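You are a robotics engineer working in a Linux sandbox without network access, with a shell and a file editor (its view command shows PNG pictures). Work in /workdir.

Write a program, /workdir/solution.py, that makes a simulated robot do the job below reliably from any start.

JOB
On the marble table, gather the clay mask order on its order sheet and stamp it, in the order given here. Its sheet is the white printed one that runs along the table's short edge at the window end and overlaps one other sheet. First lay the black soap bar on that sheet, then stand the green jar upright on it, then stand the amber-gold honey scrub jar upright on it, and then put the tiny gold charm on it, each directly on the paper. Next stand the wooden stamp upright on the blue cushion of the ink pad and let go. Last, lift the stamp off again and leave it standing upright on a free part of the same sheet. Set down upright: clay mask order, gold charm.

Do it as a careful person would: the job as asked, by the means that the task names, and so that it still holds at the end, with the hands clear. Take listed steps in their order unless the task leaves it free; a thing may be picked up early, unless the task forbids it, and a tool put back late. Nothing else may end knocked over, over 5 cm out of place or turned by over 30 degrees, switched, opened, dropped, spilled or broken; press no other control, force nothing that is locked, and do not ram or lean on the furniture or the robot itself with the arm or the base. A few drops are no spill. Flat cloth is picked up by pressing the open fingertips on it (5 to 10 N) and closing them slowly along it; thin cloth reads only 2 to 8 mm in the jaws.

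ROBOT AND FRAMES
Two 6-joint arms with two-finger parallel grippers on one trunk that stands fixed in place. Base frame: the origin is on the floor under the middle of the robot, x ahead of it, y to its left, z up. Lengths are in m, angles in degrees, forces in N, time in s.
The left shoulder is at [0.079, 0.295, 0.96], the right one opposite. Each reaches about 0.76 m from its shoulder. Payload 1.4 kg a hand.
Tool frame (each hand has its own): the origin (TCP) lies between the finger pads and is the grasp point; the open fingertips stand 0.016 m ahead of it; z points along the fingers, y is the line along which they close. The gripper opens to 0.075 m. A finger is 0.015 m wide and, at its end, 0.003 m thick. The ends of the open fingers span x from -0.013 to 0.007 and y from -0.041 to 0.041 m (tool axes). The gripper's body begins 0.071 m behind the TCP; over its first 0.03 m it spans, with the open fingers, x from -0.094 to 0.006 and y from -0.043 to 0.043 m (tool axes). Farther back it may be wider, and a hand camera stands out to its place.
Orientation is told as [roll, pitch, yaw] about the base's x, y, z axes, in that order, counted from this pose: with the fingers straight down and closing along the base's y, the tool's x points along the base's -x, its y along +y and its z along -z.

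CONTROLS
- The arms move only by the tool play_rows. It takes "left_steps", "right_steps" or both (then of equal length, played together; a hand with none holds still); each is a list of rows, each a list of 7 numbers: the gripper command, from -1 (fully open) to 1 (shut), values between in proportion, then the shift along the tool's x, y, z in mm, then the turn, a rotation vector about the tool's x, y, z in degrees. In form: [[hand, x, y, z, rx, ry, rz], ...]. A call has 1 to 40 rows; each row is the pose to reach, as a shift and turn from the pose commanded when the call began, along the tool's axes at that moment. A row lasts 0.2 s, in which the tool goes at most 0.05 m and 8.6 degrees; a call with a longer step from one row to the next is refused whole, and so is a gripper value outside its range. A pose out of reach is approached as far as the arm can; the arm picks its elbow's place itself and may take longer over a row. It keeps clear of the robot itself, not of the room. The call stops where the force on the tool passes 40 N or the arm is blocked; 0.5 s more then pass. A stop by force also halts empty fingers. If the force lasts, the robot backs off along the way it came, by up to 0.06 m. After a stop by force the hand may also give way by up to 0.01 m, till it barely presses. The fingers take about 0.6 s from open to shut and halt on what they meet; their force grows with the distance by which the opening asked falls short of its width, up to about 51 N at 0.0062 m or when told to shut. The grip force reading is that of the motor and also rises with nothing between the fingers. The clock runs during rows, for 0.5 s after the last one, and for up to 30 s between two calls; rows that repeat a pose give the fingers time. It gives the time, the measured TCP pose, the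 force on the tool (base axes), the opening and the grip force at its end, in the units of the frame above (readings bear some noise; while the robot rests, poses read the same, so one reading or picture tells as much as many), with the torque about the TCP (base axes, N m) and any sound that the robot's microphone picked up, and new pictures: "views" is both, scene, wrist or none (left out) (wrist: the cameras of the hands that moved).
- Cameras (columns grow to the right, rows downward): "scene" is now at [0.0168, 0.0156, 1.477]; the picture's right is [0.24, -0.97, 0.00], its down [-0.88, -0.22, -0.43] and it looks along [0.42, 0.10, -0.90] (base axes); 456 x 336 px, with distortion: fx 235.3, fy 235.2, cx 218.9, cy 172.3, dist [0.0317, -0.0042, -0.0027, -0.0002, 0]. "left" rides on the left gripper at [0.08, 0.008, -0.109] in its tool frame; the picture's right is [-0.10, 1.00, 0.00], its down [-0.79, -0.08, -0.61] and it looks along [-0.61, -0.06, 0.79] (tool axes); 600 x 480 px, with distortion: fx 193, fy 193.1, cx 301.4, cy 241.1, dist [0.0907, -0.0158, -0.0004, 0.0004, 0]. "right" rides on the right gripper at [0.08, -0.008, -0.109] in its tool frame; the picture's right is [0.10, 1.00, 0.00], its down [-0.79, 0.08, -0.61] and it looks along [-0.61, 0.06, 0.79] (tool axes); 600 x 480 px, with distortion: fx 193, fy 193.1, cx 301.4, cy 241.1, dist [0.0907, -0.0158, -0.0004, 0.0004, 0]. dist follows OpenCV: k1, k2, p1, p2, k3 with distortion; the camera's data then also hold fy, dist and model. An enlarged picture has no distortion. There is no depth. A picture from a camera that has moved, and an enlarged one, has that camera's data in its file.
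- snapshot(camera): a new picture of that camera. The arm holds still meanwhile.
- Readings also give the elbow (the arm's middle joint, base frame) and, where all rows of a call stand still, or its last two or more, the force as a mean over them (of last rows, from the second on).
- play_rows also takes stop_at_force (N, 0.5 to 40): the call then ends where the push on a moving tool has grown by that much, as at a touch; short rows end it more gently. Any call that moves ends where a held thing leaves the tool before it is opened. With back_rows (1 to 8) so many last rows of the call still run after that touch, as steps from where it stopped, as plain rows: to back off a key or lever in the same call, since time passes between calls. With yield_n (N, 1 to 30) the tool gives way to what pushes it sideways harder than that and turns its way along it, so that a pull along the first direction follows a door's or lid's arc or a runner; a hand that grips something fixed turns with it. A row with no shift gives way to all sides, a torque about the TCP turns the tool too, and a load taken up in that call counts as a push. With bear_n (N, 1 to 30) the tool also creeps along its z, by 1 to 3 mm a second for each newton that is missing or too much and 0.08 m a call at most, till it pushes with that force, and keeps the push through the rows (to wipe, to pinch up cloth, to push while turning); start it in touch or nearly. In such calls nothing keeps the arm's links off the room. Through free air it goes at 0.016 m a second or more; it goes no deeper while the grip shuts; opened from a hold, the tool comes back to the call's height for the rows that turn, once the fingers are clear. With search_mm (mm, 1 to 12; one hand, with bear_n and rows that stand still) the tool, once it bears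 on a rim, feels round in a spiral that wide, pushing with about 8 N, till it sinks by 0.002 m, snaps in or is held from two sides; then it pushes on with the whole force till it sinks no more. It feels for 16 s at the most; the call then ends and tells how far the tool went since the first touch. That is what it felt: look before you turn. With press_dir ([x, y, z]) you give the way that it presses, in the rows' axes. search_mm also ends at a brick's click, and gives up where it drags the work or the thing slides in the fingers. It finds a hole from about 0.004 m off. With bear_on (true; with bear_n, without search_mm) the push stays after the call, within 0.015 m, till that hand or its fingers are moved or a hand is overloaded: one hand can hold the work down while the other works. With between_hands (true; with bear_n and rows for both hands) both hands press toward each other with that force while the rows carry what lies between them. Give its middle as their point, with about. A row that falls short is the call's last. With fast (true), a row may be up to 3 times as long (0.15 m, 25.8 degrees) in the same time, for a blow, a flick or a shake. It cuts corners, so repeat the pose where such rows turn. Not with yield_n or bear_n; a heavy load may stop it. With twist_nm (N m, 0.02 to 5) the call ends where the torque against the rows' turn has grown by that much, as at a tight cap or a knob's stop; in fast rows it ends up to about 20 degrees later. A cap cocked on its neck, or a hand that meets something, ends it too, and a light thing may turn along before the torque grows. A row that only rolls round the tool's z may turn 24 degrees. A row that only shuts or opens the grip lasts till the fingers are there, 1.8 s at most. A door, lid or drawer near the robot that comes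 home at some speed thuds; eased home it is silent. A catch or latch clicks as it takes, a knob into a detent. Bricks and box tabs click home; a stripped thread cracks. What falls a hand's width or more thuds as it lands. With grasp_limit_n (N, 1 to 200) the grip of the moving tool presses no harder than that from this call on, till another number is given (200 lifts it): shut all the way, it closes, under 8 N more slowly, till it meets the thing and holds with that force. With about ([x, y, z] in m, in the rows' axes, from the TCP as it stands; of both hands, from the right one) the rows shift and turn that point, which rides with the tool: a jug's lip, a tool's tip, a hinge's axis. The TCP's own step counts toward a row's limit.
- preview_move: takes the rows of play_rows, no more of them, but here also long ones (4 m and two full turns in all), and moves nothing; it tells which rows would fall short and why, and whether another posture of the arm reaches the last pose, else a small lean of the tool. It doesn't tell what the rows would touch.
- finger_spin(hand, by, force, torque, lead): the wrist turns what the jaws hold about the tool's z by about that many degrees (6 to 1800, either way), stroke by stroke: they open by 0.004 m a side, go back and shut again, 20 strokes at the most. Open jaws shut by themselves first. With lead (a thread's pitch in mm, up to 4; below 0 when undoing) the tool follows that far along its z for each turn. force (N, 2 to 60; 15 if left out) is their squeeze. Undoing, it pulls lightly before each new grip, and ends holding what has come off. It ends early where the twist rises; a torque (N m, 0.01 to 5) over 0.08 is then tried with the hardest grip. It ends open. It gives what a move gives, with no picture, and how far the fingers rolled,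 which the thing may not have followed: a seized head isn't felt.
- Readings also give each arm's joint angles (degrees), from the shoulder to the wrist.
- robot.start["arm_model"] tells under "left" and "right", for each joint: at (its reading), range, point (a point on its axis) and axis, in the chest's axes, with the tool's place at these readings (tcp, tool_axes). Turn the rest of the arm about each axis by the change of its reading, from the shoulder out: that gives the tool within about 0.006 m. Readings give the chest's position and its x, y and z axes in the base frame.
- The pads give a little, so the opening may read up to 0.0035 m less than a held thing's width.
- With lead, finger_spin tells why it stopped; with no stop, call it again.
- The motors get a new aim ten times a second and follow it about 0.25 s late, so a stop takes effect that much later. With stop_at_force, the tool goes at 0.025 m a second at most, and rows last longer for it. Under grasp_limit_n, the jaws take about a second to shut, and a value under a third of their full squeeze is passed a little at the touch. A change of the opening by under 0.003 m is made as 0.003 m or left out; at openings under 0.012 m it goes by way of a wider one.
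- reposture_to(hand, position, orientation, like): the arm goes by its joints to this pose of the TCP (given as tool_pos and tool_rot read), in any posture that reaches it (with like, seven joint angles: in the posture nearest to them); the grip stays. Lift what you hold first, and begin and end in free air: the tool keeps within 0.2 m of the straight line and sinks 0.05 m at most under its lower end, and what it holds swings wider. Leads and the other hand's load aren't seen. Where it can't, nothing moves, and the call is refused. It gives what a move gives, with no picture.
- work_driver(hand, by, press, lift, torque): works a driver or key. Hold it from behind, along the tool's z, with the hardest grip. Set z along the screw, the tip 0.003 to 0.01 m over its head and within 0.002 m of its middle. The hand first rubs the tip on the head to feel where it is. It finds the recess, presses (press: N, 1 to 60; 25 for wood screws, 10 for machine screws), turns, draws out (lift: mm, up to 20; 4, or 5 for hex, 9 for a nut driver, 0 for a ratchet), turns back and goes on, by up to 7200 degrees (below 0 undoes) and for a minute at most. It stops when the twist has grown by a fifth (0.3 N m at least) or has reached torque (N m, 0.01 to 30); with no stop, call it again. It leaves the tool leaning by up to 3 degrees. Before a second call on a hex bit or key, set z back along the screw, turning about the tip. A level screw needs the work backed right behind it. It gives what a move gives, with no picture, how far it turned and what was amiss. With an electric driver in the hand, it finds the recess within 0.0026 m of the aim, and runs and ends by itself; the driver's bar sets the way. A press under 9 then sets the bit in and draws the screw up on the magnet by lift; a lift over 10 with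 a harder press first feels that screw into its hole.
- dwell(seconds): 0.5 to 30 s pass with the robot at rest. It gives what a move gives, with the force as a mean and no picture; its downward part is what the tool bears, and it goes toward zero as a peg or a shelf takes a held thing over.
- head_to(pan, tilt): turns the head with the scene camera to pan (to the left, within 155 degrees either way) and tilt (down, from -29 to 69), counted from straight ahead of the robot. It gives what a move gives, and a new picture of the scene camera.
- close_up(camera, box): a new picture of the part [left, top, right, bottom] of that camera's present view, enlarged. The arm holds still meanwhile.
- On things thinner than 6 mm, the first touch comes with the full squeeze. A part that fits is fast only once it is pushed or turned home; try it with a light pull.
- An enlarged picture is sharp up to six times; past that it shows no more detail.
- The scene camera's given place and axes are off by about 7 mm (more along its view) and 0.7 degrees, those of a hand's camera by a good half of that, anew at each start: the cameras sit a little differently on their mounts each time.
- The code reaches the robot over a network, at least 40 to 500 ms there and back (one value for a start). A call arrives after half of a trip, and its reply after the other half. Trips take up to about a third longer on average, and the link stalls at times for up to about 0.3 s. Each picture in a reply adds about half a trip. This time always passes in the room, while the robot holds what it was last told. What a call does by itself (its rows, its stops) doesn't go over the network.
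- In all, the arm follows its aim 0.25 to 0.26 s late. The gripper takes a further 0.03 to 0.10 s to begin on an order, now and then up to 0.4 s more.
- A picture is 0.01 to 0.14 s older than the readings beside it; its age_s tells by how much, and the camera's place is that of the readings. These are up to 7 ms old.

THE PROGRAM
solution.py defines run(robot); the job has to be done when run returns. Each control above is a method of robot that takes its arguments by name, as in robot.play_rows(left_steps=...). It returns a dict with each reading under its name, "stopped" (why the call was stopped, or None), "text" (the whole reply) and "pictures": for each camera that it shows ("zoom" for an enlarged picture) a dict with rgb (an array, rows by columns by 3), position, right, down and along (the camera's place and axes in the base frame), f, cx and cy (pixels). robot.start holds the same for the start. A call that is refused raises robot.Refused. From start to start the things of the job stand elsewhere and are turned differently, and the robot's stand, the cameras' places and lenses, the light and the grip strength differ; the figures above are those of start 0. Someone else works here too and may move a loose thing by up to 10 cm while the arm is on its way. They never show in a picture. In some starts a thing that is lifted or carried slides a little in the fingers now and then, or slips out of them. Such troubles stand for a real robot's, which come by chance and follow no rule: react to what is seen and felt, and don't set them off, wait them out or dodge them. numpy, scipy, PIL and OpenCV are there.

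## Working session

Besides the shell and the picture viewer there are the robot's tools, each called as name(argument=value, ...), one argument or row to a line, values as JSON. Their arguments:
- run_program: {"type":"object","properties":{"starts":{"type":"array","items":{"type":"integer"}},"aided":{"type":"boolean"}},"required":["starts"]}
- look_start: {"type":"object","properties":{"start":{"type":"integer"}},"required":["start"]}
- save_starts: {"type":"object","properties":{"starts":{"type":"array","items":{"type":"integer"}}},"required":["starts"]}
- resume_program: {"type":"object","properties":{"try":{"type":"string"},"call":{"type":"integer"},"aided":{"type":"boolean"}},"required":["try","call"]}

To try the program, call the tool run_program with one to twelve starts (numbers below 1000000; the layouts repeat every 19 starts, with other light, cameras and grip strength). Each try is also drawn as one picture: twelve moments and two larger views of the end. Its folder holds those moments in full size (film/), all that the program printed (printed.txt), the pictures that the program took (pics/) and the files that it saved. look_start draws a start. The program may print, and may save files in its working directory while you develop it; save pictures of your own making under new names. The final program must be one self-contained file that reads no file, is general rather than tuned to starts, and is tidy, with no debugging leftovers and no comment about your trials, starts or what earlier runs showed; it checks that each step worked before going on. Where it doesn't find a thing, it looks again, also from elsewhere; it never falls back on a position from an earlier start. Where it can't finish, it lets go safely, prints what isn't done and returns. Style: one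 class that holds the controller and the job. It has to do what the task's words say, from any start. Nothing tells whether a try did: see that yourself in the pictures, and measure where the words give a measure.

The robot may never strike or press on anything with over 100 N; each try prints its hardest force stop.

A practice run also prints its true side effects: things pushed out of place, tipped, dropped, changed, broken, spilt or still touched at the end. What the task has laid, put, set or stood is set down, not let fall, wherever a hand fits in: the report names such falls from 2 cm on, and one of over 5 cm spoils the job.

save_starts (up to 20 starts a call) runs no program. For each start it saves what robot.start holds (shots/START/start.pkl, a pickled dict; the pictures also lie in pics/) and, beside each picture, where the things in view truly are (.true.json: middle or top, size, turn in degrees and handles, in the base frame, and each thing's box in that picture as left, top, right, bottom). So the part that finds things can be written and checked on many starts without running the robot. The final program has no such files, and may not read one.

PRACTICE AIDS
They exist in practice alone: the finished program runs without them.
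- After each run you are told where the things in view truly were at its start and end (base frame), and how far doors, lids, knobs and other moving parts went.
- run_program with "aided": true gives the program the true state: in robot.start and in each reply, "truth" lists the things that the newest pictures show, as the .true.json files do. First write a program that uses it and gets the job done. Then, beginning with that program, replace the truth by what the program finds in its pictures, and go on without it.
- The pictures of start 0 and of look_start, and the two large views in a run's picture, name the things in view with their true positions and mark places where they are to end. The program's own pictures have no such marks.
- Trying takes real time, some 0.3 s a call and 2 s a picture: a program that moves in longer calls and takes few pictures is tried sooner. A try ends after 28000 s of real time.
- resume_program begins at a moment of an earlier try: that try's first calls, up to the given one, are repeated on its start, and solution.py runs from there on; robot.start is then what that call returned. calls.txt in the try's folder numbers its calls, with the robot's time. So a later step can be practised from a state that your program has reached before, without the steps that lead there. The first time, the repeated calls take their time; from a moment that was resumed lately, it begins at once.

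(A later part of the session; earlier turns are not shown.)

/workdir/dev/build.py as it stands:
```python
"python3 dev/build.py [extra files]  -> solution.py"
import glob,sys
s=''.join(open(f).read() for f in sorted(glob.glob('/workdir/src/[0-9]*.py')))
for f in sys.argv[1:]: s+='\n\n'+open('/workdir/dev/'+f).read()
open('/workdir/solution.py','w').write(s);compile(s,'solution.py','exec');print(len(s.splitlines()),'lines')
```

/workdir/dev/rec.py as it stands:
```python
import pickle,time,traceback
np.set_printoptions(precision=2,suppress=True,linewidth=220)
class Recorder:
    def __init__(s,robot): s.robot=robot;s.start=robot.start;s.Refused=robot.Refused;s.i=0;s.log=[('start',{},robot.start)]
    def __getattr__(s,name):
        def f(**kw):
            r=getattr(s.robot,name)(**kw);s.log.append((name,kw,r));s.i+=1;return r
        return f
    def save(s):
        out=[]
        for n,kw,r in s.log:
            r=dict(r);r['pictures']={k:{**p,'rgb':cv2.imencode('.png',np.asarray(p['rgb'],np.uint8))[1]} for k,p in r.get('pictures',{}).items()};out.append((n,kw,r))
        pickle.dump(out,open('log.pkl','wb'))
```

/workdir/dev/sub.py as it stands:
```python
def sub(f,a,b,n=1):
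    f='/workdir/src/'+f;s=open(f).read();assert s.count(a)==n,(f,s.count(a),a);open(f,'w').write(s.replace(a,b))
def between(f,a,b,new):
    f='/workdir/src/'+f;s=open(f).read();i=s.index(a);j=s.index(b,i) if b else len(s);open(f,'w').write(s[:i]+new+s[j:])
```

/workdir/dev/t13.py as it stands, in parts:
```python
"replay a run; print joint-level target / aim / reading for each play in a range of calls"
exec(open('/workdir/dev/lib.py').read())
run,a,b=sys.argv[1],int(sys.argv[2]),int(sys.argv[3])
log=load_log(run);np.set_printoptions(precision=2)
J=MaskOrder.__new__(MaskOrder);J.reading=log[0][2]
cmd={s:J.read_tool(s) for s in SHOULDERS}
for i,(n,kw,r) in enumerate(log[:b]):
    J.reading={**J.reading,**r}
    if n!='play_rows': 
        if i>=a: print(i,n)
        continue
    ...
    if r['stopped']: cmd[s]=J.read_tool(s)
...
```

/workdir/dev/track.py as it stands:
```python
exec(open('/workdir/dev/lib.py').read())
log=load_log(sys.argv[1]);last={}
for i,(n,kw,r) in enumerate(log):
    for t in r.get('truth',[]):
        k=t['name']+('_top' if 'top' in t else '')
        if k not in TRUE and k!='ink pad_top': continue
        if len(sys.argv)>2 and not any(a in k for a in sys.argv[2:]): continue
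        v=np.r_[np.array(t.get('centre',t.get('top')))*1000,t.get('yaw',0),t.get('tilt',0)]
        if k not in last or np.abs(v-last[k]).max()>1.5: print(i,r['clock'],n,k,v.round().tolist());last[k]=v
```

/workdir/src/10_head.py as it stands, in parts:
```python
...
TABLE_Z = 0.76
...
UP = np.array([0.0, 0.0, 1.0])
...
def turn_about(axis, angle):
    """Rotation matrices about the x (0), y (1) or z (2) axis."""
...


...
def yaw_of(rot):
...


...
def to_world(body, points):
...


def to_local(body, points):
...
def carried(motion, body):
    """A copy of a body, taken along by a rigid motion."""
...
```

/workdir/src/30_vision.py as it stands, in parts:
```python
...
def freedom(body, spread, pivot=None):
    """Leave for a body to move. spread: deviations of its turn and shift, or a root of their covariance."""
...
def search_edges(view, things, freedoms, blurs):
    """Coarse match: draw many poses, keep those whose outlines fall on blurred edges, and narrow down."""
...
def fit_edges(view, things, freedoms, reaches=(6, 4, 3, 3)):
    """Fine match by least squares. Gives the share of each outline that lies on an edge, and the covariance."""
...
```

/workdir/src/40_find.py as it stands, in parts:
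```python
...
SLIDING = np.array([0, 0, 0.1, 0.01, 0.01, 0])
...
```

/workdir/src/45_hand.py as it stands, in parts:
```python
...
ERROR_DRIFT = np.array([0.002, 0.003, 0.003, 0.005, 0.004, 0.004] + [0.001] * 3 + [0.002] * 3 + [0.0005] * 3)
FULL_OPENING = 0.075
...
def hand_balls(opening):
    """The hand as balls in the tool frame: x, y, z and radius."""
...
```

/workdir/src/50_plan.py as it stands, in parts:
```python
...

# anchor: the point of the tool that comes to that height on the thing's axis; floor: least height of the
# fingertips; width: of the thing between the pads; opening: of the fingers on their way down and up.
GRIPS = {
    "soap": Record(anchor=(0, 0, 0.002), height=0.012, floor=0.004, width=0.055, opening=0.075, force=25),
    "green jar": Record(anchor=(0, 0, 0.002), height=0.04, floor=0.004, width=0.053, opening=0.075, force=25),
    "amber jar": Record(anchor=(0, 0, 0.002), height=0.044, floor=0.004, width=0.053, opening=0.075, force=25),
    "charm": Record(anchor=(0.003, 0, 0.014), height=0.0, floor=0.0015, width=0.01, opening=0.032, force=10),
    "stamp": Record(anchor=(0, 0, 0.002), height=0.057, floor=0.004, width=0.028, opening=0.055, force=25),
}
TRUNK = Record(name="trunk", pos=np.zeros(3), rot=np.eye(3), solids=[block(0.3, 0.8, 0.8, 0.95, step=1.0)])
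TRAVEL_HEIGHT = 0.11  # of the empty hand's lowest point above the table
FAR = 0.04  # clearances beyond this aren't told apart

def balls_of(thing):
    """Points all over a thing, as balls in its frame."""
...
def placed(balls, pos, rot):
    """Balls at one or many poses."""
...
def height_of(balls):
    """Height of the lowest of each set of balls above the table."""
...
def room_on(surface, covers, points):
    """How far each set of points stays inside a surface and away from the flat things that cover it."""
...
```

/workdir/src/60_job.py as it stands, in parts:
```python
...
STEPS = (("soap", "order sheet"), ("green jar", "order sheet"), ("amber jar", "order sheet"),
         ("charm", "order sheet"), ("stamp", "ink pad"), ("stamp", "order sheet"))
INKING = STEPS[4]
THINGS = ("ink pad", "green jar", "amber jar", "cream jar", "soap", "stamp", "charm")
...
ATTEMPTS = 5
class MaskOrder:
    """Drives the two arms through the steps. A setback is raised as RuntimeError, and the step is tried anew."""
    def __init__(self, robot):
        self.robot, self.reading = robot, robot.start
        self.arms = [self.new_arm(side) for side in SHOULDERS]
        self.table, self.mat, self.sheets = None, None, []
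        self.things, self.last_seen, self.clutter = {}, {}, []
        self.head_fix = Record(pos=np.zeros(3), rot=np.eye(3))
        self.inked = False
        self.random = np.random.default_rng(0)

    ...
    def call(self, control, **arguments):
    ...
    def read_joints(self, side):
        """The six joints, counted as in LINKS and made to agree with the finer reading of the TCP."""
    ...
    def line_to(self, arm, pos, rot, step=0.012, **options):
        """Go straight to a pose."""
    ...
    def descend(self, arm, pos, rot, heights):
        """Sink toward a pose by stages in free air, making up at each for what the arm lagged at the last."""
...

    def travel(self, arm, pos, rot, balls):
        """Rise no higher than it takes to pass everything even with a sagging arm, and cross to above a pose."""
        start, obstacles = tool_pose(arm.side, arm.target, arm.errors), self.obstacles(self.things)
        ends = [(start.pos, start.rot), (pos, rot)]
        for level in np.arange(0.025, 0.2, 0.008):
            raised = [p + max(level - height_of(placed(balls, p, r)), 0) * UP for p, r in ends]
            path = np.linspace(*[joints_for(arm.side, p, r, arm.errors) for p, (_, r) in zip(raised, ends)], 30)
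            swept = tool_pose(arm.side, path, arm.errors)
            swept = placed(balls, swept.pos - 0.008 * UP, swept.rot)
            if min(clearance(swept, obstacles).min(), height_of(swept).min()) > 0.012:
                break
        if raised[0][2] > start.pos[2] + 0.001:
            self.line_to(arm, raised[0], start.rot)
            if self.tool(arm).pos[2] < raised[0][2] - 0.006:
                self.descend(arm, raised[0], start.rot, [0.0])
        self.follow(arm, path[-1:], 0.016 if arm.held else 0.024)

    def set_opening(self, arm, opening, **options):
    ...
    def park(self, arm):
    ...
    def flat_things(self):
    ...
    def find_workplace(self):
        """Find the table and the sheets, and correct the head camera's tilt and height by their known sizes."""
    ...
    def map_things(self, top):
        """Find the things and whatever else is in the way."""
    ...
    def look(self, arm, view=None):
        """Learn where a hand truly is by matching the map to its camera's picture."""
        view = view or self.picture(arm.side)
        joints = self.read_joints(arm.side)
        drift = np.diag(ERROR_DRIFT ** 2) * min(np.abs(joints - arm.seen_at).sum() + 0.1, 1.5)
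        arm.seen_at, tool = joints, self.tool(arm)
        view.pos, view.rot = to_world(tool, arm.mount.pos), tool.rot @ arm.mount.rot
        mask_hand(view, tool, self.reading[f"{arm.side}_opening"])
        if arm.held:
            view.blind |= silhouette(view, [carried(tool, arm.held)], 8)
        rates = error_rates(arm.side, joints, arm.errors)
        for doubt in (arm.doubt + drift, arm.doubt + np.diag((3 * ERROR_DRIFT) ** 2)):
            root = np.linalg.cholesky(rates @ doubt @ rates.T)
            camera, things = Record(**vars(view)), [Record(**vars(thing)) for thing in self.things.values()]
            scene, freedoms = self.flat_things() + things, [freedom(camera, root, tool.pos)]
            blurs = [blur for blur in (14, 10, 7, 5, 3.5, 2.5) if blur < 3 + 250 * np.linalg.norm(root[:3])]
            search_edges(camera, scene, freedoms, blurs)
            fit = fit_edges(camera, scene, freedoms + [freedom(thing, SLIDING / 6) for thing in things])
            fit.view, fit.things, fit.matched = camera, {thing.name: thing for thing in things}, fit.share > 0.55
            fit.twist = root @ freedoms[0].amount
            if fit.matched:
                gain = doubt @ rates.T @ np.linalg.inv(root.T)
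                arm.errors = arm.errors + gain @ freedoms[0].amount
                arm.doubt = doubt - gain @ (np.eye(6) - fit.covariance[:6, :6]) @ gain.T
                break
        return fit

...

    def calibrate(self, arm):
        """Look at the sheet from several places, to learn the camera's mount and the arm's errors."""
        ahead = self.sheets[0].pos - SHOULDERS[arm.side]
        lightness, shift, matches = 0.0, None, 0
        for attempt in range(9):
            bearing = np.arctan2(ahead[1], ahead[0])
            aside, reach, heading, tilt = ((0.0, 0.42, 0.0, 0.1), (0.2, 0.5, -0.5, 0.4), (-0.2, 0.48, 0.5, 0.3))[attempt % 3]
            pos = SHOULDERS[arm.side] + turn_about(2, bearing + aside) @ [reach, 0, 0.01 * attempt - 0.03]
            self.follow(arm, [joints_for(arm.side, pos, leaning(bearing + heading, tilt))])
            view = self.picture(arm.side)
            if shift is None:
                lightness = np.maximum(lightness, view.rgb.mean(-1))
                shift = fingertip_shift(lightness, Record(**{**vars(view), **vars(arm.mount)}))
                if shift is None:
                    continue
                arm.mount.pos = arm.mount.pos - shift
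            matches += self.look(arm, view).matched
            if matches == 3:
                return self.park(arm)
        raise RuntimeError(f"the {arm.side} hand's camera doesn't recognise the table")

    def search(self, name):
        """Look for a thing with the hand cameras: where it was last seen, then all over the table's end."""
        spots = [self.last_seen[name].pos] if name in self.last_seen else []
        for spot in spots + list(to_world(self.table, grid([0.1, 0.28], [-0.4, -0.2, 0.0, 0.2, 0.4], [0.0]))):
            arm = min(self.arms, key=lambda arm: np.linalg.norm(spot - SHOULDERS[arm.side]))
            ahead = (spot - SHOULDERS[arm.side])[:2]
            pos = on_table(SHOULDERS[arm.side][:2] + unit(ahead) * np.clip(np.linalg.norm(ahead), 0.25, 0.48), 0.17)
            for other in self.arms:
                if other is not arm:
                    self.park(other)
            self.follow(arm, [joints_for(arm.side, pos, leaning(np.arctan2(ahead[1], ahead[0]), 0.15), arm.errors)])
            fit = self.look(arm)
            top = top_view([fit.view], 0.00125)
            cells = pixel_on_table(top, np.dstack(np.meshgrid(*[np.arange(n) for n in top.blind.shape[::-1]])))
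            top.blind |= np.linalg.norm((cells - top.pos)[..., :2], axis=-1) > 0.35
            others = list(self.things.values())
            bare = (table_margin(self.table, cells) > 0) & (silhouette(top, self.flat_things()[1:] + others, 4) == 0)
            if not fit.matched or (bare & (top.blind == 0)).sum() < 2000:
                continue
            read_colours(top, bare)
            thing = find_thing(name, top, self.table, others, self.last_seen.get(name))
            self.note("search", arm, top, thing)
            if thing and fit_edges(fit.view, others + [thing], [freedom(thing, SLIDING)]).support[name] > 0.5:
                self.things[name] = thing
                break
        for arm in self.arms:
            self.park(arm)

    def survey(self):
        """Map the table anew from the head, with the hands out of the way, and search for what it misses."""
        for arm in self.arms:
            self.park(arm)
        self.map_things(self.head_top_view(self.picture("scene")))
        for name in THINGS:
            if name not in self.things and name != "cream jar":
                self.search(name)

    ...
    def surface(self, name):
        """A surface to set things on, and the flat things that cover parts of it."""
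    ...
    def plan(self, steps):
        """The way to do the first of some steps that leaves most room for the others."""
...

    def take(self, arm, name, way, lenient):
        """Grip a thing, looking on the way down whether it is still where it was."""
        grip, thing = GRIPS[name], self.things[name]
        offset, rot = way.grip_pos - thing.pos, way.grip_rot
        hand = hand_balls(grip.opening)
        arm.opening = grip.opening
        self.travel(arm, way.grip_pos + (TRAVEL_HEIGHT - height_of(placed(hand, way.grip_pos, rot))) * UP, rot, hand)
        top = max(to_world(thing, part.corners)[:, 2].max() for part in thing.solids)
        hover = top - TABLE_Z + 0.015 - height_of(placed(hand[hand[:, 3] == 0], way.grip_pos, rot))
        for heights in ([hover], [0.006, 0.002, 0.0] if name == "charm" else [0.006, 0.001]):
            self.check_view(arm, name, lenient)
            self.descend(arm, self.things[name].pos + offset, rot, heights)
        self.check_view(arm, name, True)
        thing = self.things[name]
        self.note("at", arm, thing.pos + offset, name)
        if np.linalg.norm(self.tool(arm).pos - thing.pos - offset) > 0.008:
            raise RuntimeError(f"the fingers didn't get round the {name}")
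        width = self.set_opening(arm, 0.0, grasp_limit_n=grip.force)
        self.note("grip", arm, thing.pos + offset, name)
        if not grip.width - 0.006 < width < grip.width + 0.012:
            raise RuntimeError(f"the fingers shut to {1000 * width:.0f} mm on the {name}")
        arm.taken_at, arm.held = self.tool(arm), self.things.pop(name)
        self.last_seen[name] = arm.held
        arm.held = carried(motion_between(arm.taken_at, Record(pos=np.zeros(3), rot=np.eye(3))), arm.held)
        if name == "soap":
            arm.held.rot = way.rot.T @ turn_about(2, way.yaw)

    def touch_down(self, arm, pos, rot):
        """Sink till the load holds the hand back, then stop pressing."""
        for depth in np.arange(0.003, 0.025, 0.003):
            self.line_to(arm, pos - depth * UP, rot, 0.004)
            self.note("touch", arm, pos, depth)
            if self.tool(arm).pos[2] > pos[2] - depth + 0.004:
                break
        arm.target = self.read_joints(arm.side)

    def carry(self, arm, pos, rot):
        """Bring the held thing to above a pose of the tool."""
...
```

```bash
cd /workdir && cat > /tmp/e2.py <<'E'
import sys;sys.path.insert(0,'/workdir/dev')
from sub import *
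between('60_job.py','''        for doubt in (arm.doubt + drift''','    def calibrate','''        fit = self.match(view, tool, rates, arm.doubt + drift)
        if fit.share < 0.72:
            wider = self.match(view, tool, rates, arm.doubt + np.diag((4 * ERROR_DRIFT) ** 2))
            fit = wider if wider.share > fit.share + 0.03 else fit
        if fit.matched:
            arm.errors, arm.doubt = arm.errors + fit.correction, fit.doubt
        return fit

    def match(self, view, tool, rates, doubt):
        """Fit a hand camera to the map, and tell what that says about the arm's errors and their covariance."""
        root = np.linalg.cholesky(rates @ doubt @ rates.T)
        camera, things = Record(**vars(view)), [Record(**vars(thing)) for thing in self.things.values()]
        scene, free = self.flat_things() + things, freedom(camera, root, tool.pos)
        search_edges(camera, scene, [free], [b for b in (14, 10, 7, 5, 3.5, 2.5) if b < 3 + 250 * np.linalg.norm(root[:3])])
        fit = fit_edges(camera, scene, [free] + [freedom(thing, SLIDING / 6) for thing in things])
        gain = doubt @ rates.T @ np.linalg.inv(root.T)
        fit.correction, fit.doubt = gain @ free.amount, doubt - gain @ (np.eye(6) - fit.covariance[:6, :6]) @ gain.T
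        fit.view, fit.things, fit.matched = camera, {thing.name: thing for thing in things}, fit.share > 0.55
        fit.twist = root @ free.amount
        return fit

    def check_view(self, arm, name, lenient):
        """Look whether everything, and one thing above all, is still where the map has it; refine that one."""
        fit = self.look(arm)
        self.note("look", arm, fit, name)
        for other in [name] + ([] if lenient else list(self.things)):
            points = 4 if other == name and name in self.things else 40
            if fit.points[other] >= points and fit.support[other] < (0.55 if other == name and not lenient else 0.3):
                raise RuntimeError(f"the {other} is not where it was")
        if not fit.matched and not lenient:
            raise RuntimeError(f"the {arm.side} hand's view doesn't agree with the map")
        if name in self.things:
            self.things[name] = fit.things[name]

''')
sub('60_job.py','''        for arm in self.arms:
            self.park(arm)
        self.map_things(self.head''','''        self.map_things(self.head''')
sub('60_job.py','''Map the table anew from the head, with the hands out of the way, and search for what it misses.''','''Map the table anew from the head, and search for what it misses.''')
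sub('60_job.py','''        self.inked = False
''','''        self.done = []
''')
between('60_job.py','    def take(',None,'''    def approach(self, arm, name, way, lenient):
        """Bring the open fingers round a thing, looking on the way whether it is still where it was."""
        grip, thing = GRIPS[name], self.things[name]
        offset, rot = way.grip_pos - thing.pos, way.grip_rot
        arm.opening, hand = grip.opening, hand_balls(grip.opening)
        self.travel(arm, way.grip_pos + (TRAVEL_HEIGHT - height_of(placed(hand, way.grip_pos, rot))) * UP, rot, hand)
        self.check_view(arm, name, lenient)
        top = max(to_world(thing, part.corners)[:, 2].max() for part in thing.solids) - TABLE_Z
        hover = top + 0.015 - height_of(placed(hand[hand[:, 3] == 0], way.grip_pos, rot))
        for slack in (1.0, 1.0, 1.3, 1.6):
            self.descend(arm, self.things[name].pos + offset, rot, [hover])
            self.check_view(arm, name, lenient)
            if grip.floor:
                self.descend(arm, self.things[name].pos + offset, rot, [0.009, 0.001])
            else:
                self.touch_down(arm, self.things[name].pos + offset, rot)
            self.check_view(arm, name, True)
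            self.note("at", arm, self.things[name].pos + offset, name)
            if np.linalg.norm(self.tool(arm).pos - self.things[name].pos - offset) < slack * grip.tolerance:
                return
        raise RuntimeError(f"the fingers don't get round the {name}")

    def grasp(self, arm, name, way):
        grip = GRIPS[name]
        width = self.set_opening(arm, 0.0, grasp_limit_n=grip.force)
        self.note("grip", arm, way.grip_pos, name)
        if not grip.width - 0.006 < width < grip.width + 0.012:
            raise RuntimeError(f"the fingers shut to {1000 * width:.0f} mm on the {name}")
        arm.taken_at, self.last_seen[name] = self.tool(arm), self.things.pop(name)
        arm.held = Record(**vars(self.last_seen[name]))
        arm.held.pos, arm.held.rot = to_local(arm.taken_at, arm.held.pos), way.rot.T @ turn_about(2, way.yaw)

    def carry(self, arm, pos, rot):
        """Bring the held thing to above a pose of the tool."""
        load = placed(balls_of(arm.held), arm.held.pos, arm.held.rot)
        self.travel(arm, pos, rot, np.vstack([hand_balls(GRIPS[arm.held.name].width), load]))

    def set_down(self, arm, pos, rot):
        """Lower the held thing till it stands, stop pressing and let go."""
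        name = arm.held.name
        self.touch_down(arm, pos, rot)
        self.note("down", arm, pos, name)
        thing = carried(self.tool(arm), arm.held)
        thing.pos[2], thing.rot = (pos + rot @ arm.held.pos)[2], turn_about(2, yaw_of(thing.rot))
        self.things[name], arm.held = thing, None
        arm.target = self.read_joints(arm.side)
        self.set_opening(arm, GRIPS[name].opening)
        self.note("open", arm, pos, name)

    def put(self, arm, onto, way, lenient):
        """Carry the held thing to its place, look whether that is still free, and set it down."""
        place = to_local(self.surface(onto)[0], way.place)
        self.carry(arm, way.pos, way.rot)
        self.check_view(arm, onto, lenient)
        self.set_down(arm, to_world(self.surface(onto)[0], place) - way.rot @ arm.held.pos, way.rot)

    def withdraw(self, arm):
        """Put back what the hand still holds, rise straight up out of the things, and park."""
        if arm.opening == 0:
            width = self.call("dwell", seconds=1.0)[f"{arm.side}_opening"]
            if arm.held and width > GRIPS[arm.held.name].width / 3:
                self.carry(arm, arm.taken_at.pos, arm.taken_at.rot)
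                self.look(arm)
                self.set_down(arm, arm.taken_at.pos, arm.taken_at.rot)
            else:
                arm.held = None
                self.set_opening(arm, min(width + 0.025, FULL_OPENING))
        tool = self.tool(arm)
        rise = TRAVEL_HEIGHT - height_of(placed(hand_balls(arm.opening), tool.pos, tool.rot))
        if rise > 0.005:
            self.line_to(arm, tool.pos + rise * UP, tool.rot)
        self.park(arm)

    def clear_hands(self, tries=3):
        try:
            for arm in self.arms:
                self.withdraw(arm)
        except RuntimeError as setback:
            print(f"Setback: {setback}.")
            if tries == 1:
                raise
            self.clear_hands(tries - 1)

    def stands_on(self, name, onto):
        if name not in self.things or (onto != "order sheet" and onto not in self.things):
            return False
        thing = self.things[name]
        return room_on(*self.surface(onto), to_world(thing, balls_of(thing)[:, :3])) > -0.004

    def steps_left(self):
        return [step for step in STEPS if step not in self.done]

    def try_step(self, lenient):
        """Do the next step; tells whether it went through."""
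        name, onto = self.steps_left()[0]
        try:
            way = self.plan(self.steps_left())
            if way is None:
                raise RuntimeError(f"there is no way to bring the {name} to the {onto}")
            arm = next(arm for arm in self.arms if arm.side == way.side)
            self.note("plan", arm, way, name)
            self.approach(arm, name, way, lenient)
            self.grasp(arm, name, way)
            self.put(arm, onto, way, lenient)
        except RuntimeError as setback:
            print(f"Setback: {setback}.")
            self.note("text", None, setback, None)
            return False
        return True

    def note(self, *what):
        pass

    def work(self):
        """Take the steps in order. One counts as done once it is seen to be, and while it stays so."""
        self.clear_hands()
        self.map_things(self.find_workplace())
        for arm in self.arms:
            self.calibrate(arm)
        if len(self.things) < len(THINGS):
            self.survey()
        tried = []
        while self.steps_left() and tried.count(self.steps_left()[0]) < ATTEMPTS:
            step = self.steps_left()[0]
            went_through = self.try_step(lenient=tried.count(step) > 1)
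            tried.append(step)
            self.clear_hands()
            self.survey()
            self.done = [other for other in self.done if other == INKING or self.stands_on(*other)]
            if went_through and self.stands_on(*step):
                self.done.append(step)

    def run(self):
        try:
            self.work()
        except RuntimeError as failure:
            print(f"Giving up: {failure}.")
        for name, onto in self.steps_left():
            print(f"Not done: the {name} onto the {onto}.")


def run(robot):
    MaskOrder(robot).run()
''')
sub('60_job.py','    def travel(','''    def touch_down(self, arm, pos, rot):
        """Sink to a pose and on, till what lies below holds the hand back."""
        self.descend(arm, pos, rot, [0.016, 0.008])
        for depth in (0.009, 0.014, 0.02):
            self.line_to(arm, pos - depth * UP, rot, 0.004)
            self.note("touch", arm, pos, depth)
            if self.tool(arm).pos[2] > pos[2] - depth + 0.005:
                return

    def travel(''')
between('50_plan.py','# anchor: the point','TRUNK =','''# anchor: the point of the tool that comes to that height on the thing's axis; floor: least height of the
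# fingertips, which at 0 rest on the table; width: of the thing between the pads; opening: of the fingers on
# their way down and up; tolerance: how far off the hand may be when it shuts.
JAR_GRIP = dict(anchor=(0, 0, 0.002), floor=0.004, width=0.053, opening=0.075, force=25, tolerance=0.006)
GRIPS = {
    "soap": Record(**{**JAR_GRIP, "width": 0.055}, height=0.012),
    "green jar": Record(**JAR_GRIP, height=0.04),
    "amber jar": Record(**JAR_GRIP, height=0.044),
    "charm": Record(anchor=(0.002, 0, 0.014), floor=0.0, width=0.01, opening=0.032, force=10, tolerance=0.004, height=0.0),
    "stamp": Record(**{**JAR_GRIP, "width": 0.028, "opening": 0.055}, height=0.057),
}
''')
E
python3 /tmp/e2.py && python3 dev/build.py rec.py dbg.py
```

```text
1401 lines
```

run_program(
  starts=[20,22,23,25,27,28,29,30],
  aided=true,
)

```text
start 20: the program ran to its end; ended at 327 s after 168 calls; force stops 0; side effects: none; picture: runs/014_start20/film.png
truly, at the start (base frame, m): soap bar middle [0.74, -0.298, 0.772], turned -162.0 degrees; clay mask order sheet middle [0.634, 0.021, 0.76], its own corners [[0.607, 0.201, 0.76], [0.455, 0.055, 0.76], [0.662, -0.159, 0.76], [0.813, -0.013, 0.76]], 100% lying open; clay mask jar middle [0.53, -0.092, 0.784], turned -135.0 degrees; scrub jar middle [0.467, -0.028, 0.786], turned -135.0 degrees; rubber stamp middle [0.494, 0.236, 0.798], turned 134.0 degrees; ink pad top [0.351, 0.147, 0.774], turned -87.0 degrees; ink pad middle [0.387, 0.149, 0.768], turned -87.0 degrees; jar lid middle [0.467, -0.028, 0.809], turned -135.0 degrees; jar lid middle [0.527, 0.336, 0.807], turned -120.0 degrees; cream jar middle [0.527, 0.336, 0.785], turned -120.0 degrees; jar lid middle [0.53, -0.092, 0.805],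 turned -135.0 degrees
truly, at the end (base frame, m): soap bar middle [0.666, -0.079, 0.772], turned -137.0 degrees; clay mask order sheet middle [0.635, 0.023, 0.76], its own corners [[0.613, 0.204, 0.76], [0.458, 0.062, 0.76], [0.658, -0.157, 0.76], [0.813, -0.016, 0.76]], 100% lying open; clay mask jar middle [0.613, -0.021, 0.785], turned -144.0 degrees; scrub jar middle [0.609, 0.128, 0.787], turned -119.0 degrees; small gold charm middle [0.552, 0.012, 0.77], turned 132.0 degrees; rubber stamp middle [0.551, 0.067, 0.799], turned 86.0 degrees; ink pad top [0.351, 0.147, 0.774], turned -87.0 degrees; jar lid middle [0.527, 0.336, 0.807], turned -120.0 degrees; cream jar middle [0.527, 0.336, 0.785], turned -120.0 degrees; ink pad middle [0.387, 0.149, 0.768], turned -87.0 degrees

start 22: the program ran to its end; ended at 324 s after 157 calls; force stops 0; side effects: none; picture: runs/014_start22/film.png
truly, at the start (base frame, m): soap bar middle [0.72, -0.178, 0.772], turned 8.0 degrees; clay mask order sheet middle [0.634, 0.092, 0.76], its own corners [[0.607, 0.271, 0.76], [0.455, 0.126, 0.76], [0.662, -0.088, 0.76], [0.813, 0.058, 0.76]], 100% lying open; clay mask jar middle [0.53, -0.021, 0.784], turned -135.0 degrees; scrub jar middle [0.467, 0.042, 0.786], turned -135.0 degrees; rubber stamp middle [0.449, 0.303, 0.798], turned 62.0 degrees; ink pad top [0.371, 0.23, 0.774], turned -145.0 degrees; ink pad middle [0.392, 0.201, 0.768], turned -145.0 degrees; jar lid middle [0.467, 0.042, 0.809], turned -135.0 degrees; jar lid middle [0.53, -0.021, 0.805], turned -135.0 degrees; jar lid middle [0.527, 0.407, 0.807], turned -120.0 degrees; cream jar middle [0.527, 0.407, 0.785], turned -120.0 degrees
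truly, at the end (base frame, m): soap bar middle [0.65, 0.012, 0.772], turned 49.0 degrees; clay mask order sheet middle [0.637, 0.088, 0.76], its own corners [[0.594, 0.265, 0.76], [0.456, 0.106, 0.76], [0.679, -0.089, 0.76], [0.817, 0.069, 0.76]], 100% lying open; clay mask jar middle [0.602, 0.059, 0.785], turned -120.0 degrees; scrub jar middle [0.599, 0.188, 0.787], turned -115.0 degrees; small gold charm middle [0.541, 0.074, 0.77], turned -140.0 degrees; rubber stamp middle [0.546, 0.137, 0.799], turned 36.0 degrees; ink pad top [0.371, 0.23, 0.774], turned -145.0 degrees; jar lid middle [0.527, 0.407, 0.807], turned -120.0 degrees; cream jar middle [0.527, 0.407, 0.785], turned -120.0 degrees; ink pad middle [0.392, 0.201, 0.768], turned -145.0 degrees

start 23: the program ran to its end; ended at 375 s after 164 calls; force stops 0; side effects: none; picture: runs/014_start23/film.png
truly, at the start (base frame, m): soap bar middle [0.655, -0.261, 0.772], turned 16.0 degrees; clay mask order sheet middle [0.599, -0.014, 0.76], its own corners [[0.571, 0.165, 0.76], [0.42, 0.02, 0.76], [0.626, -0.194, 0.76], [0.777, -0.048, 0.76]], 100% lying open; clay mask jar middle [0.495, -0.127, 0.784], turned -135.0 degrees; scrub jar middle [0.431, -0.064, 0.786], turned -135.0 degrees; small gold charm middle [0.591, -0.211, 0.769], turned 27.0 degrees; rubber stamp middle [0.44, 0.136, 0.798], turned 131.0 degrees; ink pad top [0.286, 0.147, 0.774], turned -149.0 degrees; ink pad middle [0.304, 0.116, 0.768], turned -149.0 degrees; jar lid middle [0.431, -0.064, 0.809], turned -135.0 degrees; jar lid middle [0.491, 0.301, 0.807], turned -120.0 degrees; jar lid middle [0.495, -0.127, 0.805], turned -135.0 degrees; cream jar middle [0.491, 0.301, 0.785], turned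 -120.0 degrees
truly, at the end (base frame, m): soap bar middle [0.619, -0.098, 0.772], turned 44.0 degrees; clay mask order sheet middle [0.596, -0.017, 0.76], its own corners [[0.572, 0.163, 0.76], [0.418, 0.02, 0.76], [0.62, -0.197, 0.76], [0.774, -0.054, 0.76]], 100% lying open; clay mask jar middle [0.565, -0.053, 0.785], turned -114.0 degrees; scrub jar middle [0.57, 0.085, 0.787], turned -120.0 degrees; small gold charm middle [0.499, -0.023, 0.77], turned 46.0 degrees; rubber stamp middle [0.491, 0.032, 0.799], turned -133.0 degrees; ink pad top [0.285, 0.148, 0.774], turned -149.0 degrees; jar lid middle [0.491, 0.301, 0.807], turned -120.0 degrees; cream jar middle [0.491, 0.301, 0.785], turned -120.0 degrees; ink pad middle [0.304, 0.117, 0.768], turned -149.0 degrees

start 25: the program ran to its end; ended at 368 s after 155 calls; force stops 0; side effects: none; picture: runs/014_start25/film.png
truly, at the start (base frame, m): soap bar middle [0.651, -0.211, 0.772], turned 15.0 degrees; clay mask order sheet middle [0.599, 0.056, 0.76], its own corners [[0.571, 0.236, 0.76], [0.42, 0.09, 0.76], [0.626, -0.123, 0.76], [0.777, 0.022, 0.76]], 100% lying open; clay mask jar middle [0.495, -0.056, 0.784], turned -135.0 degrees; scrub jar middle [0.431, 0.007, 0.786], turned -135.0 degrees; rubber stamp middle [0.455, 0.203, 0.798], turned -85.0 degrees; ink pad top [0.331, 0.151, 0.774], turned -146.0 degrees; ink pad middle [0.351, 0.121, 0.768], turned -146.0 degrees; jar lid middle [0.431, 0.007, 0.809], turned -135.0 degrees; jar lid middle [0.495, -0.056, 0.805], turned -135.0 degrees; jar lid middle [0.491, 0.371, 0.807], turned -120.0 degrees; cream jar middle [0.491, 0.371, 0.785], turned -120.0 degrees
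truly, at the end (base frame, m): soap bar middle [0.615, -0.024, 0.772], turned 44.0 degrees; clay mask order sheet middle [0.601, 0.058, 0.76], its own corners [[0.579, 0.238, 0.76], [0.423, 0.097, 0.76], [0.623, -0.123, 0.76], [0.778, 0.018, 0.76]], 100% lying open; clay mask jar middle [0.567, 0.152, 0.785], turned -107.0 degrees; scrub jar middle [0.553, 0.04, 0.787], turned -125.0 degrees; small gold charm middle [0.502, 0.128, 0.77], turned 116.0 degrees; rubber stamp middle [0.499, 0.082, 0.799], turned -165.0 degrees; ink pad top [0.332, 0.154, 0.774], turned -144.0 degrees; jar lid middle [0.491, 0.371, 0.807], turned -120.0 degrees; cream jar middle [0.491, 0.371, 0.785], turned -120.0 degrees

start 27: the program ran to its end; ended at 298 s after 158 calls; force stops 0; side effects: none; picture: runs/014_start27/film.png
truly, at the start (base frame, m): soap bar middle [0.711, -0.234, 0.772], turned -50.0 degrees; clay mask order sheet middle [0.599, 0.056, 0.76], its own corners [[0.571, 0.236, 0.76], [0.42, 0.09, 0.76], [0.626, -0.123, 0.76], [0.777, 0.022, 0.76]], 100% lying open; clay mask jar middle [0.495, -0.056, 0.784], turned -135.0 degrees; scrub jar middle [0.431, 0.007, 0.786], turned -135.0 degrees; small gold charm middle [0.557, -0.152, 0.769], turned -59.0 degrees; rubber stamp middle [0.4, 0.296, 0.798], turned 81.0 degrees; ink pad top [0.388, 0.104, 0.774], turned 36.0 degrees; ink pad middle [0.366, 0.133, 0.768], turned 36.0 degrees; jar lid middle [0.431, 0.007, 0.809], turned -135.0 degrees; jar lid middle [0.495, -0.056, 0.805], turned -135.0 degrees; jar lid middle [0.491, 0.371, 0.807], turned -120.0 degrees; cream jar middle [0.491, 0.371, 0.785], turned -120.0 degrees
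truly, at the end (base frame, m): soap bar middle [0.614, -0.017, 0.772], turned 36.0 degrees; clay mask order sheet middle [0.596, 0.055, 0.76], its own corners [[0.564, 0.234, 0.76], [0.417, 0.084, 0.76], [0.629, -0.123, 0.76], [0.776, 0.027, 0.76]], 100% lying open; clay mask jar middle [0.56, 0.027, 0.785], turned -120.0 degrees; scrub jar middle [0.565, 0.156, 0.787], turned -117.0 degrees; small gold charm middle [0.5, 0.131, 0.77], turned -39.0 degrees; rubber stamp middle [0.512, 0.088, 0.799], turned 34.0 degrees; ink pad top [0.386, 0.098, 0.774], turned 34.0 degrees; jar lid middle [0.491, 0.371, 0.807], turned -120.0 degrees; cream jar middle [0.491, 0.371, 0.785], turned -120.0 degrees

start 28: the program ran to its end; ended at 200 s after 85 calls; force stops 0; side effects: soap bar tipped; picture: runs/014_start28/film.png
truly, at the start (base frame, m): soap bar middle [0.656, -0.205, 0.772], turned 170.0 degrees; clay mask order sheet middle [0.563, 0.092, 0.76], its own corners [[0.536, 0.271, 0.76], [0.385, 0.126, 0.76], [0.591, -0.088, 0.76], [0.742, 0.058, 0.76]], 100% lying open; clay mask jar middle [0.46, -0.021, 0.784], turned -135.0 degrees; scrub jar middle [0.396, 0.042, 0.786], turned -135.0 degrees; small gold charm middle [0.555, -0.09, 0.769], turned 61.0 degrees; rubber stamp middle [0.367, 0.306, 0.798], turned 80.0 degrees; ink pad top [0.319, 0.156, 0.774], turned 57.0 degrees; jar lid middle [0.396, 0.042, 0.809], turned -135.0 degrees; ink pad middle [0.289, 0.176, 0.768], turned 57.0 degrees; jar lid middle [0.46, -0.021, 0.805], turned -135.0 degrees; jar lid middle [0.456, 0.407, 0.807], turned -120.0 degrees; cream jar middle [0.456, 0.407, 0.785], turned -120.0 degrees
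truly, at the end (base frame, m): soap bar middle [0.579, 0.011, 0.788], turned -138.0 degrees; clay mask order sheet middle [0.564, 0.096, 0.76], its own corners [[0.541, 0.276, 0.76], [0.386, 0.134, 0.76], [0.587, -0.084, 0.76], [0.741, 0.058, 0.76]], 100% lying open; clay mask jar middle [0.46, -0.021, 0.784], turned -135.0 degrees; scrub jar middle [0.396, 0.042, 0.786], turned -135.0 degrees; small gold charm middle [0.555, -0.09, 0.769], turned 61.0 degrees; rubber stamp middle [0.367, 0.306, 0.798], turned 80.0 degrees; ink pad top [0.319, 0.156, 0.774], turned 57.0 degrees; jar lid middle [0.456, 0.407, 0.807], turned -120.0 degrees; cream jar middle [0.456, 0.407, 0.785], turned -120.0 degrees; ink pad middle [0.289, 0.176, 0.768], turned 57.0 degrees
Setback: the soap is not where it was.
Setback: the soap is not where it was.
Setback: the soap is not where it was.
Setback: the soap is not where it was.
Setback: the soap is not where it was.
Not done: the soap onto the order sheet.
Not done: the green jar onto the order sheet.
Not done: the amber jar onto the order sheet.
Not done: the charm onto the order sheet.
Not done: the stamp onto the ink pad.
Not done: the stamp onto the order sheet.

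start 29: the program ran to its end; ended at 336 s after 159 calls; force stops 0; side effects: none; picture: runs/014_start29/film.png
truly, at the start (base frame, m): soap bar middle [0.676, -0.276, 0.772], turned -176.0 degrees; clay mask order sheet middle [0.563, 0.021, 0.76], its own corners [[0.536, 0.201, 0.76], [0.385, 0.055, 0.76], [0.591, -0.159, 0.76], [0.742, -0.013, 0.76]], 100% lying open; clay mask jar middle [0.46, -0.092, 0.784], turned -135.0 degrees; scrub jar middle [0.396, -0.028, 0.786], turned -135.0 degrees; rubber stamp middle [0.46, 0.199, 0.798], turned -129.0 degrees; ink pad top [0.268, 0.114, 0.774], turned -98.0 degrees; ink pad middle [0.304, 0.109, 0.768], turned -98.0 degrees; jar lid middle [0.396, -0.028, 0.809], turned -135.0 degrees; jar lid middle [0.46, -0.092, 0.805], turned -135.0 degrees; jar lid middle [0.456, 0.336, 0.807], turned -120.0 degrees; cream jar middle [0.456, 0.336, 0.785], turned -120.0 degrees
truly, at the end (base frame, m): soap bar middle [0.613, -0.081, 0.772], turned 144.0 degrees; clay mask order sheet middle [0.56, 0.015, 0.76], its own corners [[0.526, 0.194, 0.76], [0.381, 0.043, 0.76], [0.594, -0.163, 0.76], [0.74, -0.012, 0.76]], 100% lying open; clay mask jar middle [0.542, -0.03, 0.785], turned -126.0 degrees; scrub jar middle [0.526, 0.118, 0.787], turned -110.0 degrees; small gold charm middle [0.444, 0.035, 0.77], turned 4.0 degrees; rubber stamp middle [0.497, 0.046, 0.799], turned -76.0 degrees; ink pad top [0.269, 0.116, 0.774], turned -98.0 degrees; jar lid middle [0.456, 0.336, 0.807], turned -120.0 degrees; cream jar middle [0.456, 0.336, 0.785], turned -120.0 degrees

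start 30: the program ran to its end; ended at 389 s after 188 calls; force stops 0; side effects: none; picture: runs/014_start30/film.png
truly, at the start (base frame, m): soap bar middle [0.536, -0.241, 0.772], turned 91.0 degrees; clay mask order sheet middle [0.663, 0.016, 0.76], its own corners [[0.771, 0.163, 0.76], [0.561, 0.167, 0.76], [0.555, -0.13, 0.76], [0.765, -0.134, 0.76]], 100% lying open; clay mask jar middle [0.51, 0.01, 0.784], turned 180.0 degrees; scrub jar middle [0.51, 0.1, 0.786], turned 180.0 degrees; small gold charm middle [0.538, -0.113, 0.769], turned 99.0 degrees; rubber stamp middle [0.661, 0.266, 0.798], turned -63.0 degrees; ink pad top [0.502, 0.305, 0.774], turned -76.0 degrees; jar lid middle [0.51, 0.1, 0.809], turned 180.0 degrees; jar lid middle [0.51, 0.01, 0.805], turned 180.0 degrees; ink pad middle [0.537, 0.314, 0.768], turned -76.0 degrees
truly, at the end (base frame, m): soap bar middle [0.608, -0.045, 0.772], turned 64.0 degrees; clay mask order sheet middle [0.664, 0.018, 0.76], its own corners [[0.77, 0.166, 0.76], [0.56, 0.168, 0.76], [0.557, -0.129, 0.76], [0.767, -0.131, 0.76]], 100% lying open; clay mask jar middle [0.662, 0.113, 0.785], turned -137.0 degrees; scrub jar middle [0.633, 0.047, 0.787], turned -176.0 degrees; small gold charm middle [0.58, 0.049, 0.77], turned 78.0 degrees; rubber stamp middle [0.601, 0.115, 0.799], turned -89.0 degrees; ink pad top [0.504, 0.304, 0.774], turned -75.0 degrees; ink pad middle [0.539, 0.313, 0.768], turned -75.0 degrees
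Setback: the soap is not where it was.
Setback: there is no way to bring the green jar to the order sheet.
Setback: there is no way to bring the green jar to the order sheet.
Setback: there is no way to bring the green jar to the order sheet.
Setback: there is no way to bring the green jar to the order sheet.
Not done: the green jar onto the order sheet.
```

```bash
cd /workdir && cut -c1-200 runs/014_start28/notes.txt | head -24; python3 dev/track.py 014_start28 soap;  python3 dev/t13.py 014_start28 28 42 soap; ls runs/014_start28/pics | head -40 | tr '\n' ' '
```

```text
[7] MAP ink p(322,162 0.83 0.9) green(463,-15 0.92 0.9) amber(399,48 0.91 0.8) cream(456,413 0.89 0.9) soap(661,-197 0.82 0.9) stamp(368,311 0.91 0.9) charm(559,-83 0.90 1.0) sheet 1.0
[23] PLAN soap right cost 2.9 tilt 32 to [573.24  22.17]
[25]  look 0.89 [0.5 0.2 0.4] [-0.2  4.6 -0.4] table 0.8/144 order 1.0/28 other 0.8/69 soap 1.0/93 [ 0.5 -0.2]
[27]  look 0.83 [0.1 0.  0.1] [1.  1.8 0.8] table 0.7/129 order 1.0/36 other 0.9/46 soap 0.9/106 [ 0.  -0.3]
[30]  look 0.81 [-0.1  0.1  0.1] [-0.3  1.  -1.5] table 0.8/123 other 1.0/28 soap 0.8/92 [ 0.4 -0.1]
[30]   at soap [-2.   1.6 -3.4] F [6.3, 1.3, -0.8] w 0.0749 0.0
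[31]   grip soap [-3.6 -0.3 -4.1] F [-6.9, -2.1, 0.2] w 0.0547 21.4
[34]  look 0.89 [-0.5 -0.2 -0.5] [ 1.8 -6.2 -1.8] table 0.9/78 order 1.0/170 other 0.5/46 place 0.8/38 green 0.9/96 cream 0.8/59 stamp 1.0/14 charm 1.0/36 
[37]   touch 0.009 [ 3.5  1.6 -2.3] F [-4.1, -2.0, 3.9] w 0.0547 20.9
[37]   down soap [ 3.5  1.6 -2.3] F [-4.1, -2.0, 3.9] w 0.0547 20.9
[38]   open soap [ 5.4  3.4 -0.8] F [-6.6, -3.7, -0.1] w 0.0749 0.0
[45] MAP ink p(322,162 1.09 0.8) green(463,-15 1.19 0.9) amber(399,48 1.20 0.8) cream(456,413 1.16 0.9) soap(586,22 0.83 0.2) stamp(368,312 1.18 0.9) charm(559,-83 1.15 1.0) sheet 1.0
[45] PLAN green jar left cost 0.5 tilt 27 to [530.75  70.29]
[47]  look 0.72 [0.1 0.  0.1] [-0.6 -0.1 -0.2] table 0.7/123 order 0.9/71 other 0.5/131 place 0.9/25 green 0.9/140 amber 1.0/77 soap 0.2/64 charm 1.0/8 [-0.1 -0.7]
[47]   the soap is not where it was
[53] MAP ink p(322,162 1.10 0.8) green(463,-15 1.20 0.9) amber(399,48 1.19 0.8) cream(456,413 1.15 0.9) soap(594,29 0.89 0.3) stamp(368,312 1.19 0.9) charm(559,-83 1.13 1.0) sheet 1.0
[53] PLAN soap right cost 3.1 tilt 34 to [579.82  17.58]
[55]  look 0.73 [ 0.1 -0.2  0.1] [-0.2  0.9  0.8] table 0.8/132 order 0.9/129 other 0.5/93 place 1.0/75 cream 0.9/69 soap 0.3/107 stamp 1.0/21 [ 0.3 -0.8]
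[55]   the soap is not where it was
[61] MAP ink p(322,162 1.10 0.8) green(463,-15 1.20 0.9) amber(399,48 1.20 0.8) cream(456,413 1.16 0.9) soap(597,31 0.93 0.4) stamp(368,312 1.19 0.9) charm(559,-83 1.14 1.0) sheet 1.0
[61] PLAN soap right cost 3.0 tilt 45 to [596.17   0.02]
[63]  look 0.72 [-0.   0.1  0.1] [0.9 0.8 0.3] table 0.8/150 order 1.0/82 other 0.5/120 place 0.9/97 cream 0.8/68 soap 0.2/96 [ 0.5 -0.5]
[63]   the soap is not where it was
[69] MAP ink p(322,162 1.10 0.8) green(463,-15 1.20 0.9) amber(399,48 1.19 0.8) cream(456,413 1.16 0.9) soap(597,31 0.92 0.4) stamp(368,311 1.19 0.9) charm(559,-83 1.12 1.0) sheet 1.0
0 0.0 start soap bar [656.0, -205.0, 772.0, 170.0, 0.0]
31 71.4 play_rows soap bar [654.0, -205.0, 773.0, 170.0, 1.0]
32 72.8 play_rows soap bar [657.0, -205.0, 797.0, 170.0, 0.0]
33 76.8 play_rows soap bar [571.0, 8.0, 792.0, -134.0, 1.0]
35 78.3 play_rows soap bar [567.0, 12.0, 789.0, -133.0, 0.0]
36 79.7 play_rows soap bar [568.0, 13.0, 782.0, -133.0, 0.0]
37 81.7 play_rows soap bar [572.0, 16.0, 773.0, -133.0, 1.0]
38 82.9 play_rows soap bar [579.0, 11.0, 788.0, -138.0, 90.0]
28 r 6 67.8 tcp [ 656.3 -203.7  792.5] cmd-read [-1.19 -2.8  -6.62] q [10.51 67.5  45.92 34.83 10.   19.9 ] aim-q [-0.18  0.47  0.45 -0.47  0.27  0.24] [0.7, 0.4, 1.5] 
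       soap bar [0.656, -0.205, 0.772] 170.0 0
29 r 3 69.0 tcp [ 655.9 -204.3  784.4] cmd-read [ 1.73 -1.92  2.68] q [10.46 67.55 47.8  32.62  9.81 19.3 ] aim-q [-0.24 -0.26  0.05 -0.22 -0.11 -0.05] [6.3, 1.3, -0.8] 
       soap bar [0.656, -0.205, 0.772] 170.0 0
30 snapshot
31 r 3 71.4 tcp [ 653.4 -205.5  783.6] cmd-read [ 4.23 -0.72  3.48] q [10.39 67.26 48.38 32.8   9.8  19.2 ] aim-q [-0.17  0.03 -0.54 -0.39 -0.1   0.05] [-6.9, -2.1, 0.2] 
       soap bar [0.654, -0.205, 0.773] 170.0 1
32 r 4 72.8 tcp [ 656.5 -204.9  808.3] cmd-read [ 7.04 -0.25 19.14] q [10.39 66.4  44.51 37.21  9.8  19.2 ] aim-q [-0.17 -1.72 -0.11 -0.56 -0.1   0.05] [-1.6, 0.2, -3.3] 
       soap bar [0.657, -0.205, 0.797] 170.0 0
33 r 17 76.8 tcp [567.9  12.4 805. ] cmd-read [ 4.57  4.57 16.69] q [ 29.83  63.43  51.28  32.86  -9.61 -12.5 ] aim-q [ 0.05 -1.45 -0.19 -0.42 -0.52 -0.49] [1.8, 0.7, -2.2] 
       soap bar [0.571, 0.008, 0.792] -134.0 1
34 snapshot
35 r 3 78.3 tcp [564.4  16.4 802.4] cmd-read [ 5.63  5.12 16.69] q [ 30.12  62.69  53.57  30.77 -10.41 -12.7 ] aim-q [ 0.07 -1.36 -0.29 -0.66 -0.41 -0.38] [8.2, 4.1, -3.0] 
       soap bar [0.567, 0.012, 0.789] -133.0 0
36 r 4 79.7 tcp [564.8  16.7 793.6] cmd-read [ 2.8   1.48 -1.59] q [ 30.24  63.46  54.1   29.42  -9.99 -12.6 ] aim-q [-0.04  0.45 -0.25 -0.83 -0.04  0.16] [-0.9, 0.7, -0.2] 
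       soap bar [0.568, 0.013, 0.782] -133.0 0
37 r 7 81.7 tcp [568.9  18.4 784.2] cmd-read [-1.4  -0.28 -9.21] q [ 30.18  64.33  55.08  26.37  -9.99 -12.6 ] aim-q [ 0.02  1.04 -0.11 -0.36 -0.03  0.16] [-4.1, -2.0, 3.9] 
       soap bar [0.572, 0.016, 0.773] -133.0 1
38 r 3 82.9 tcp [570.8  20.2 785.8] cmd-read [ 0.18 -0.55 -4.01] q [ 30.23  64.33  54.97  25.85 -10.   -12.5 ] aim-q [ 0.02  0.51 -0.17 -0.14  0.28  0.05] [-6.6, -3.7, -0.1] 
       soap bar [0.579, 0.011, 0.788] -138.0 90
39 r 12 85.9 tcp [576.2  22.9 906.7] cmd-read [-1.65 -0.2  -6.55] q [ 30.2   60.95  34.51  47.97 -10.   -12.6 ] aim-q [ 0.09  0.38  0.44 -0.08  0.19  0.28] [-8.1, -5.8, -1.0] 
       soap bar [0.579, 0.011, 0.788] -138.0 90
40 r 33 93.0 tcp [ 222.2 -502.  1006.5] cmd-read [-1.97 -0.19 -1.09] q [-50.33   5.76  92.31  80.65   0.22  -4.51] aim-q [-0.32 -0.34  0.61 -0.36  0.07 -0.01] [3.4, -3.7, 1.3] 
       soap bar [0.579, 0.011, 0.788] -138.0 90
41 snapshot
000_left.json 000_left.png 000_right.json 000_right.png 000_scene.json 000_scene.png 004_scene.json 004_scene.png 005_zoom.json 005_zoom.png 006_zoom.json 006_zoom.png 007_zoom.json 007_zoom.png 008_zoom.json 008_zoom.png 011_left.json 011_left.png 013_left.json 013_left.png 016_left.json 016_left.png 021_right.json 021_right.png 023_right.json 023_right.png 026_right.json 026_right.png 028_right.json 028_right.png 033_right.json 033_right.png 035_right.json 035_right.png 039_right.json 039_right.png 044_right.json 044_right.png 053_scene.json 053_scene.png 
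```

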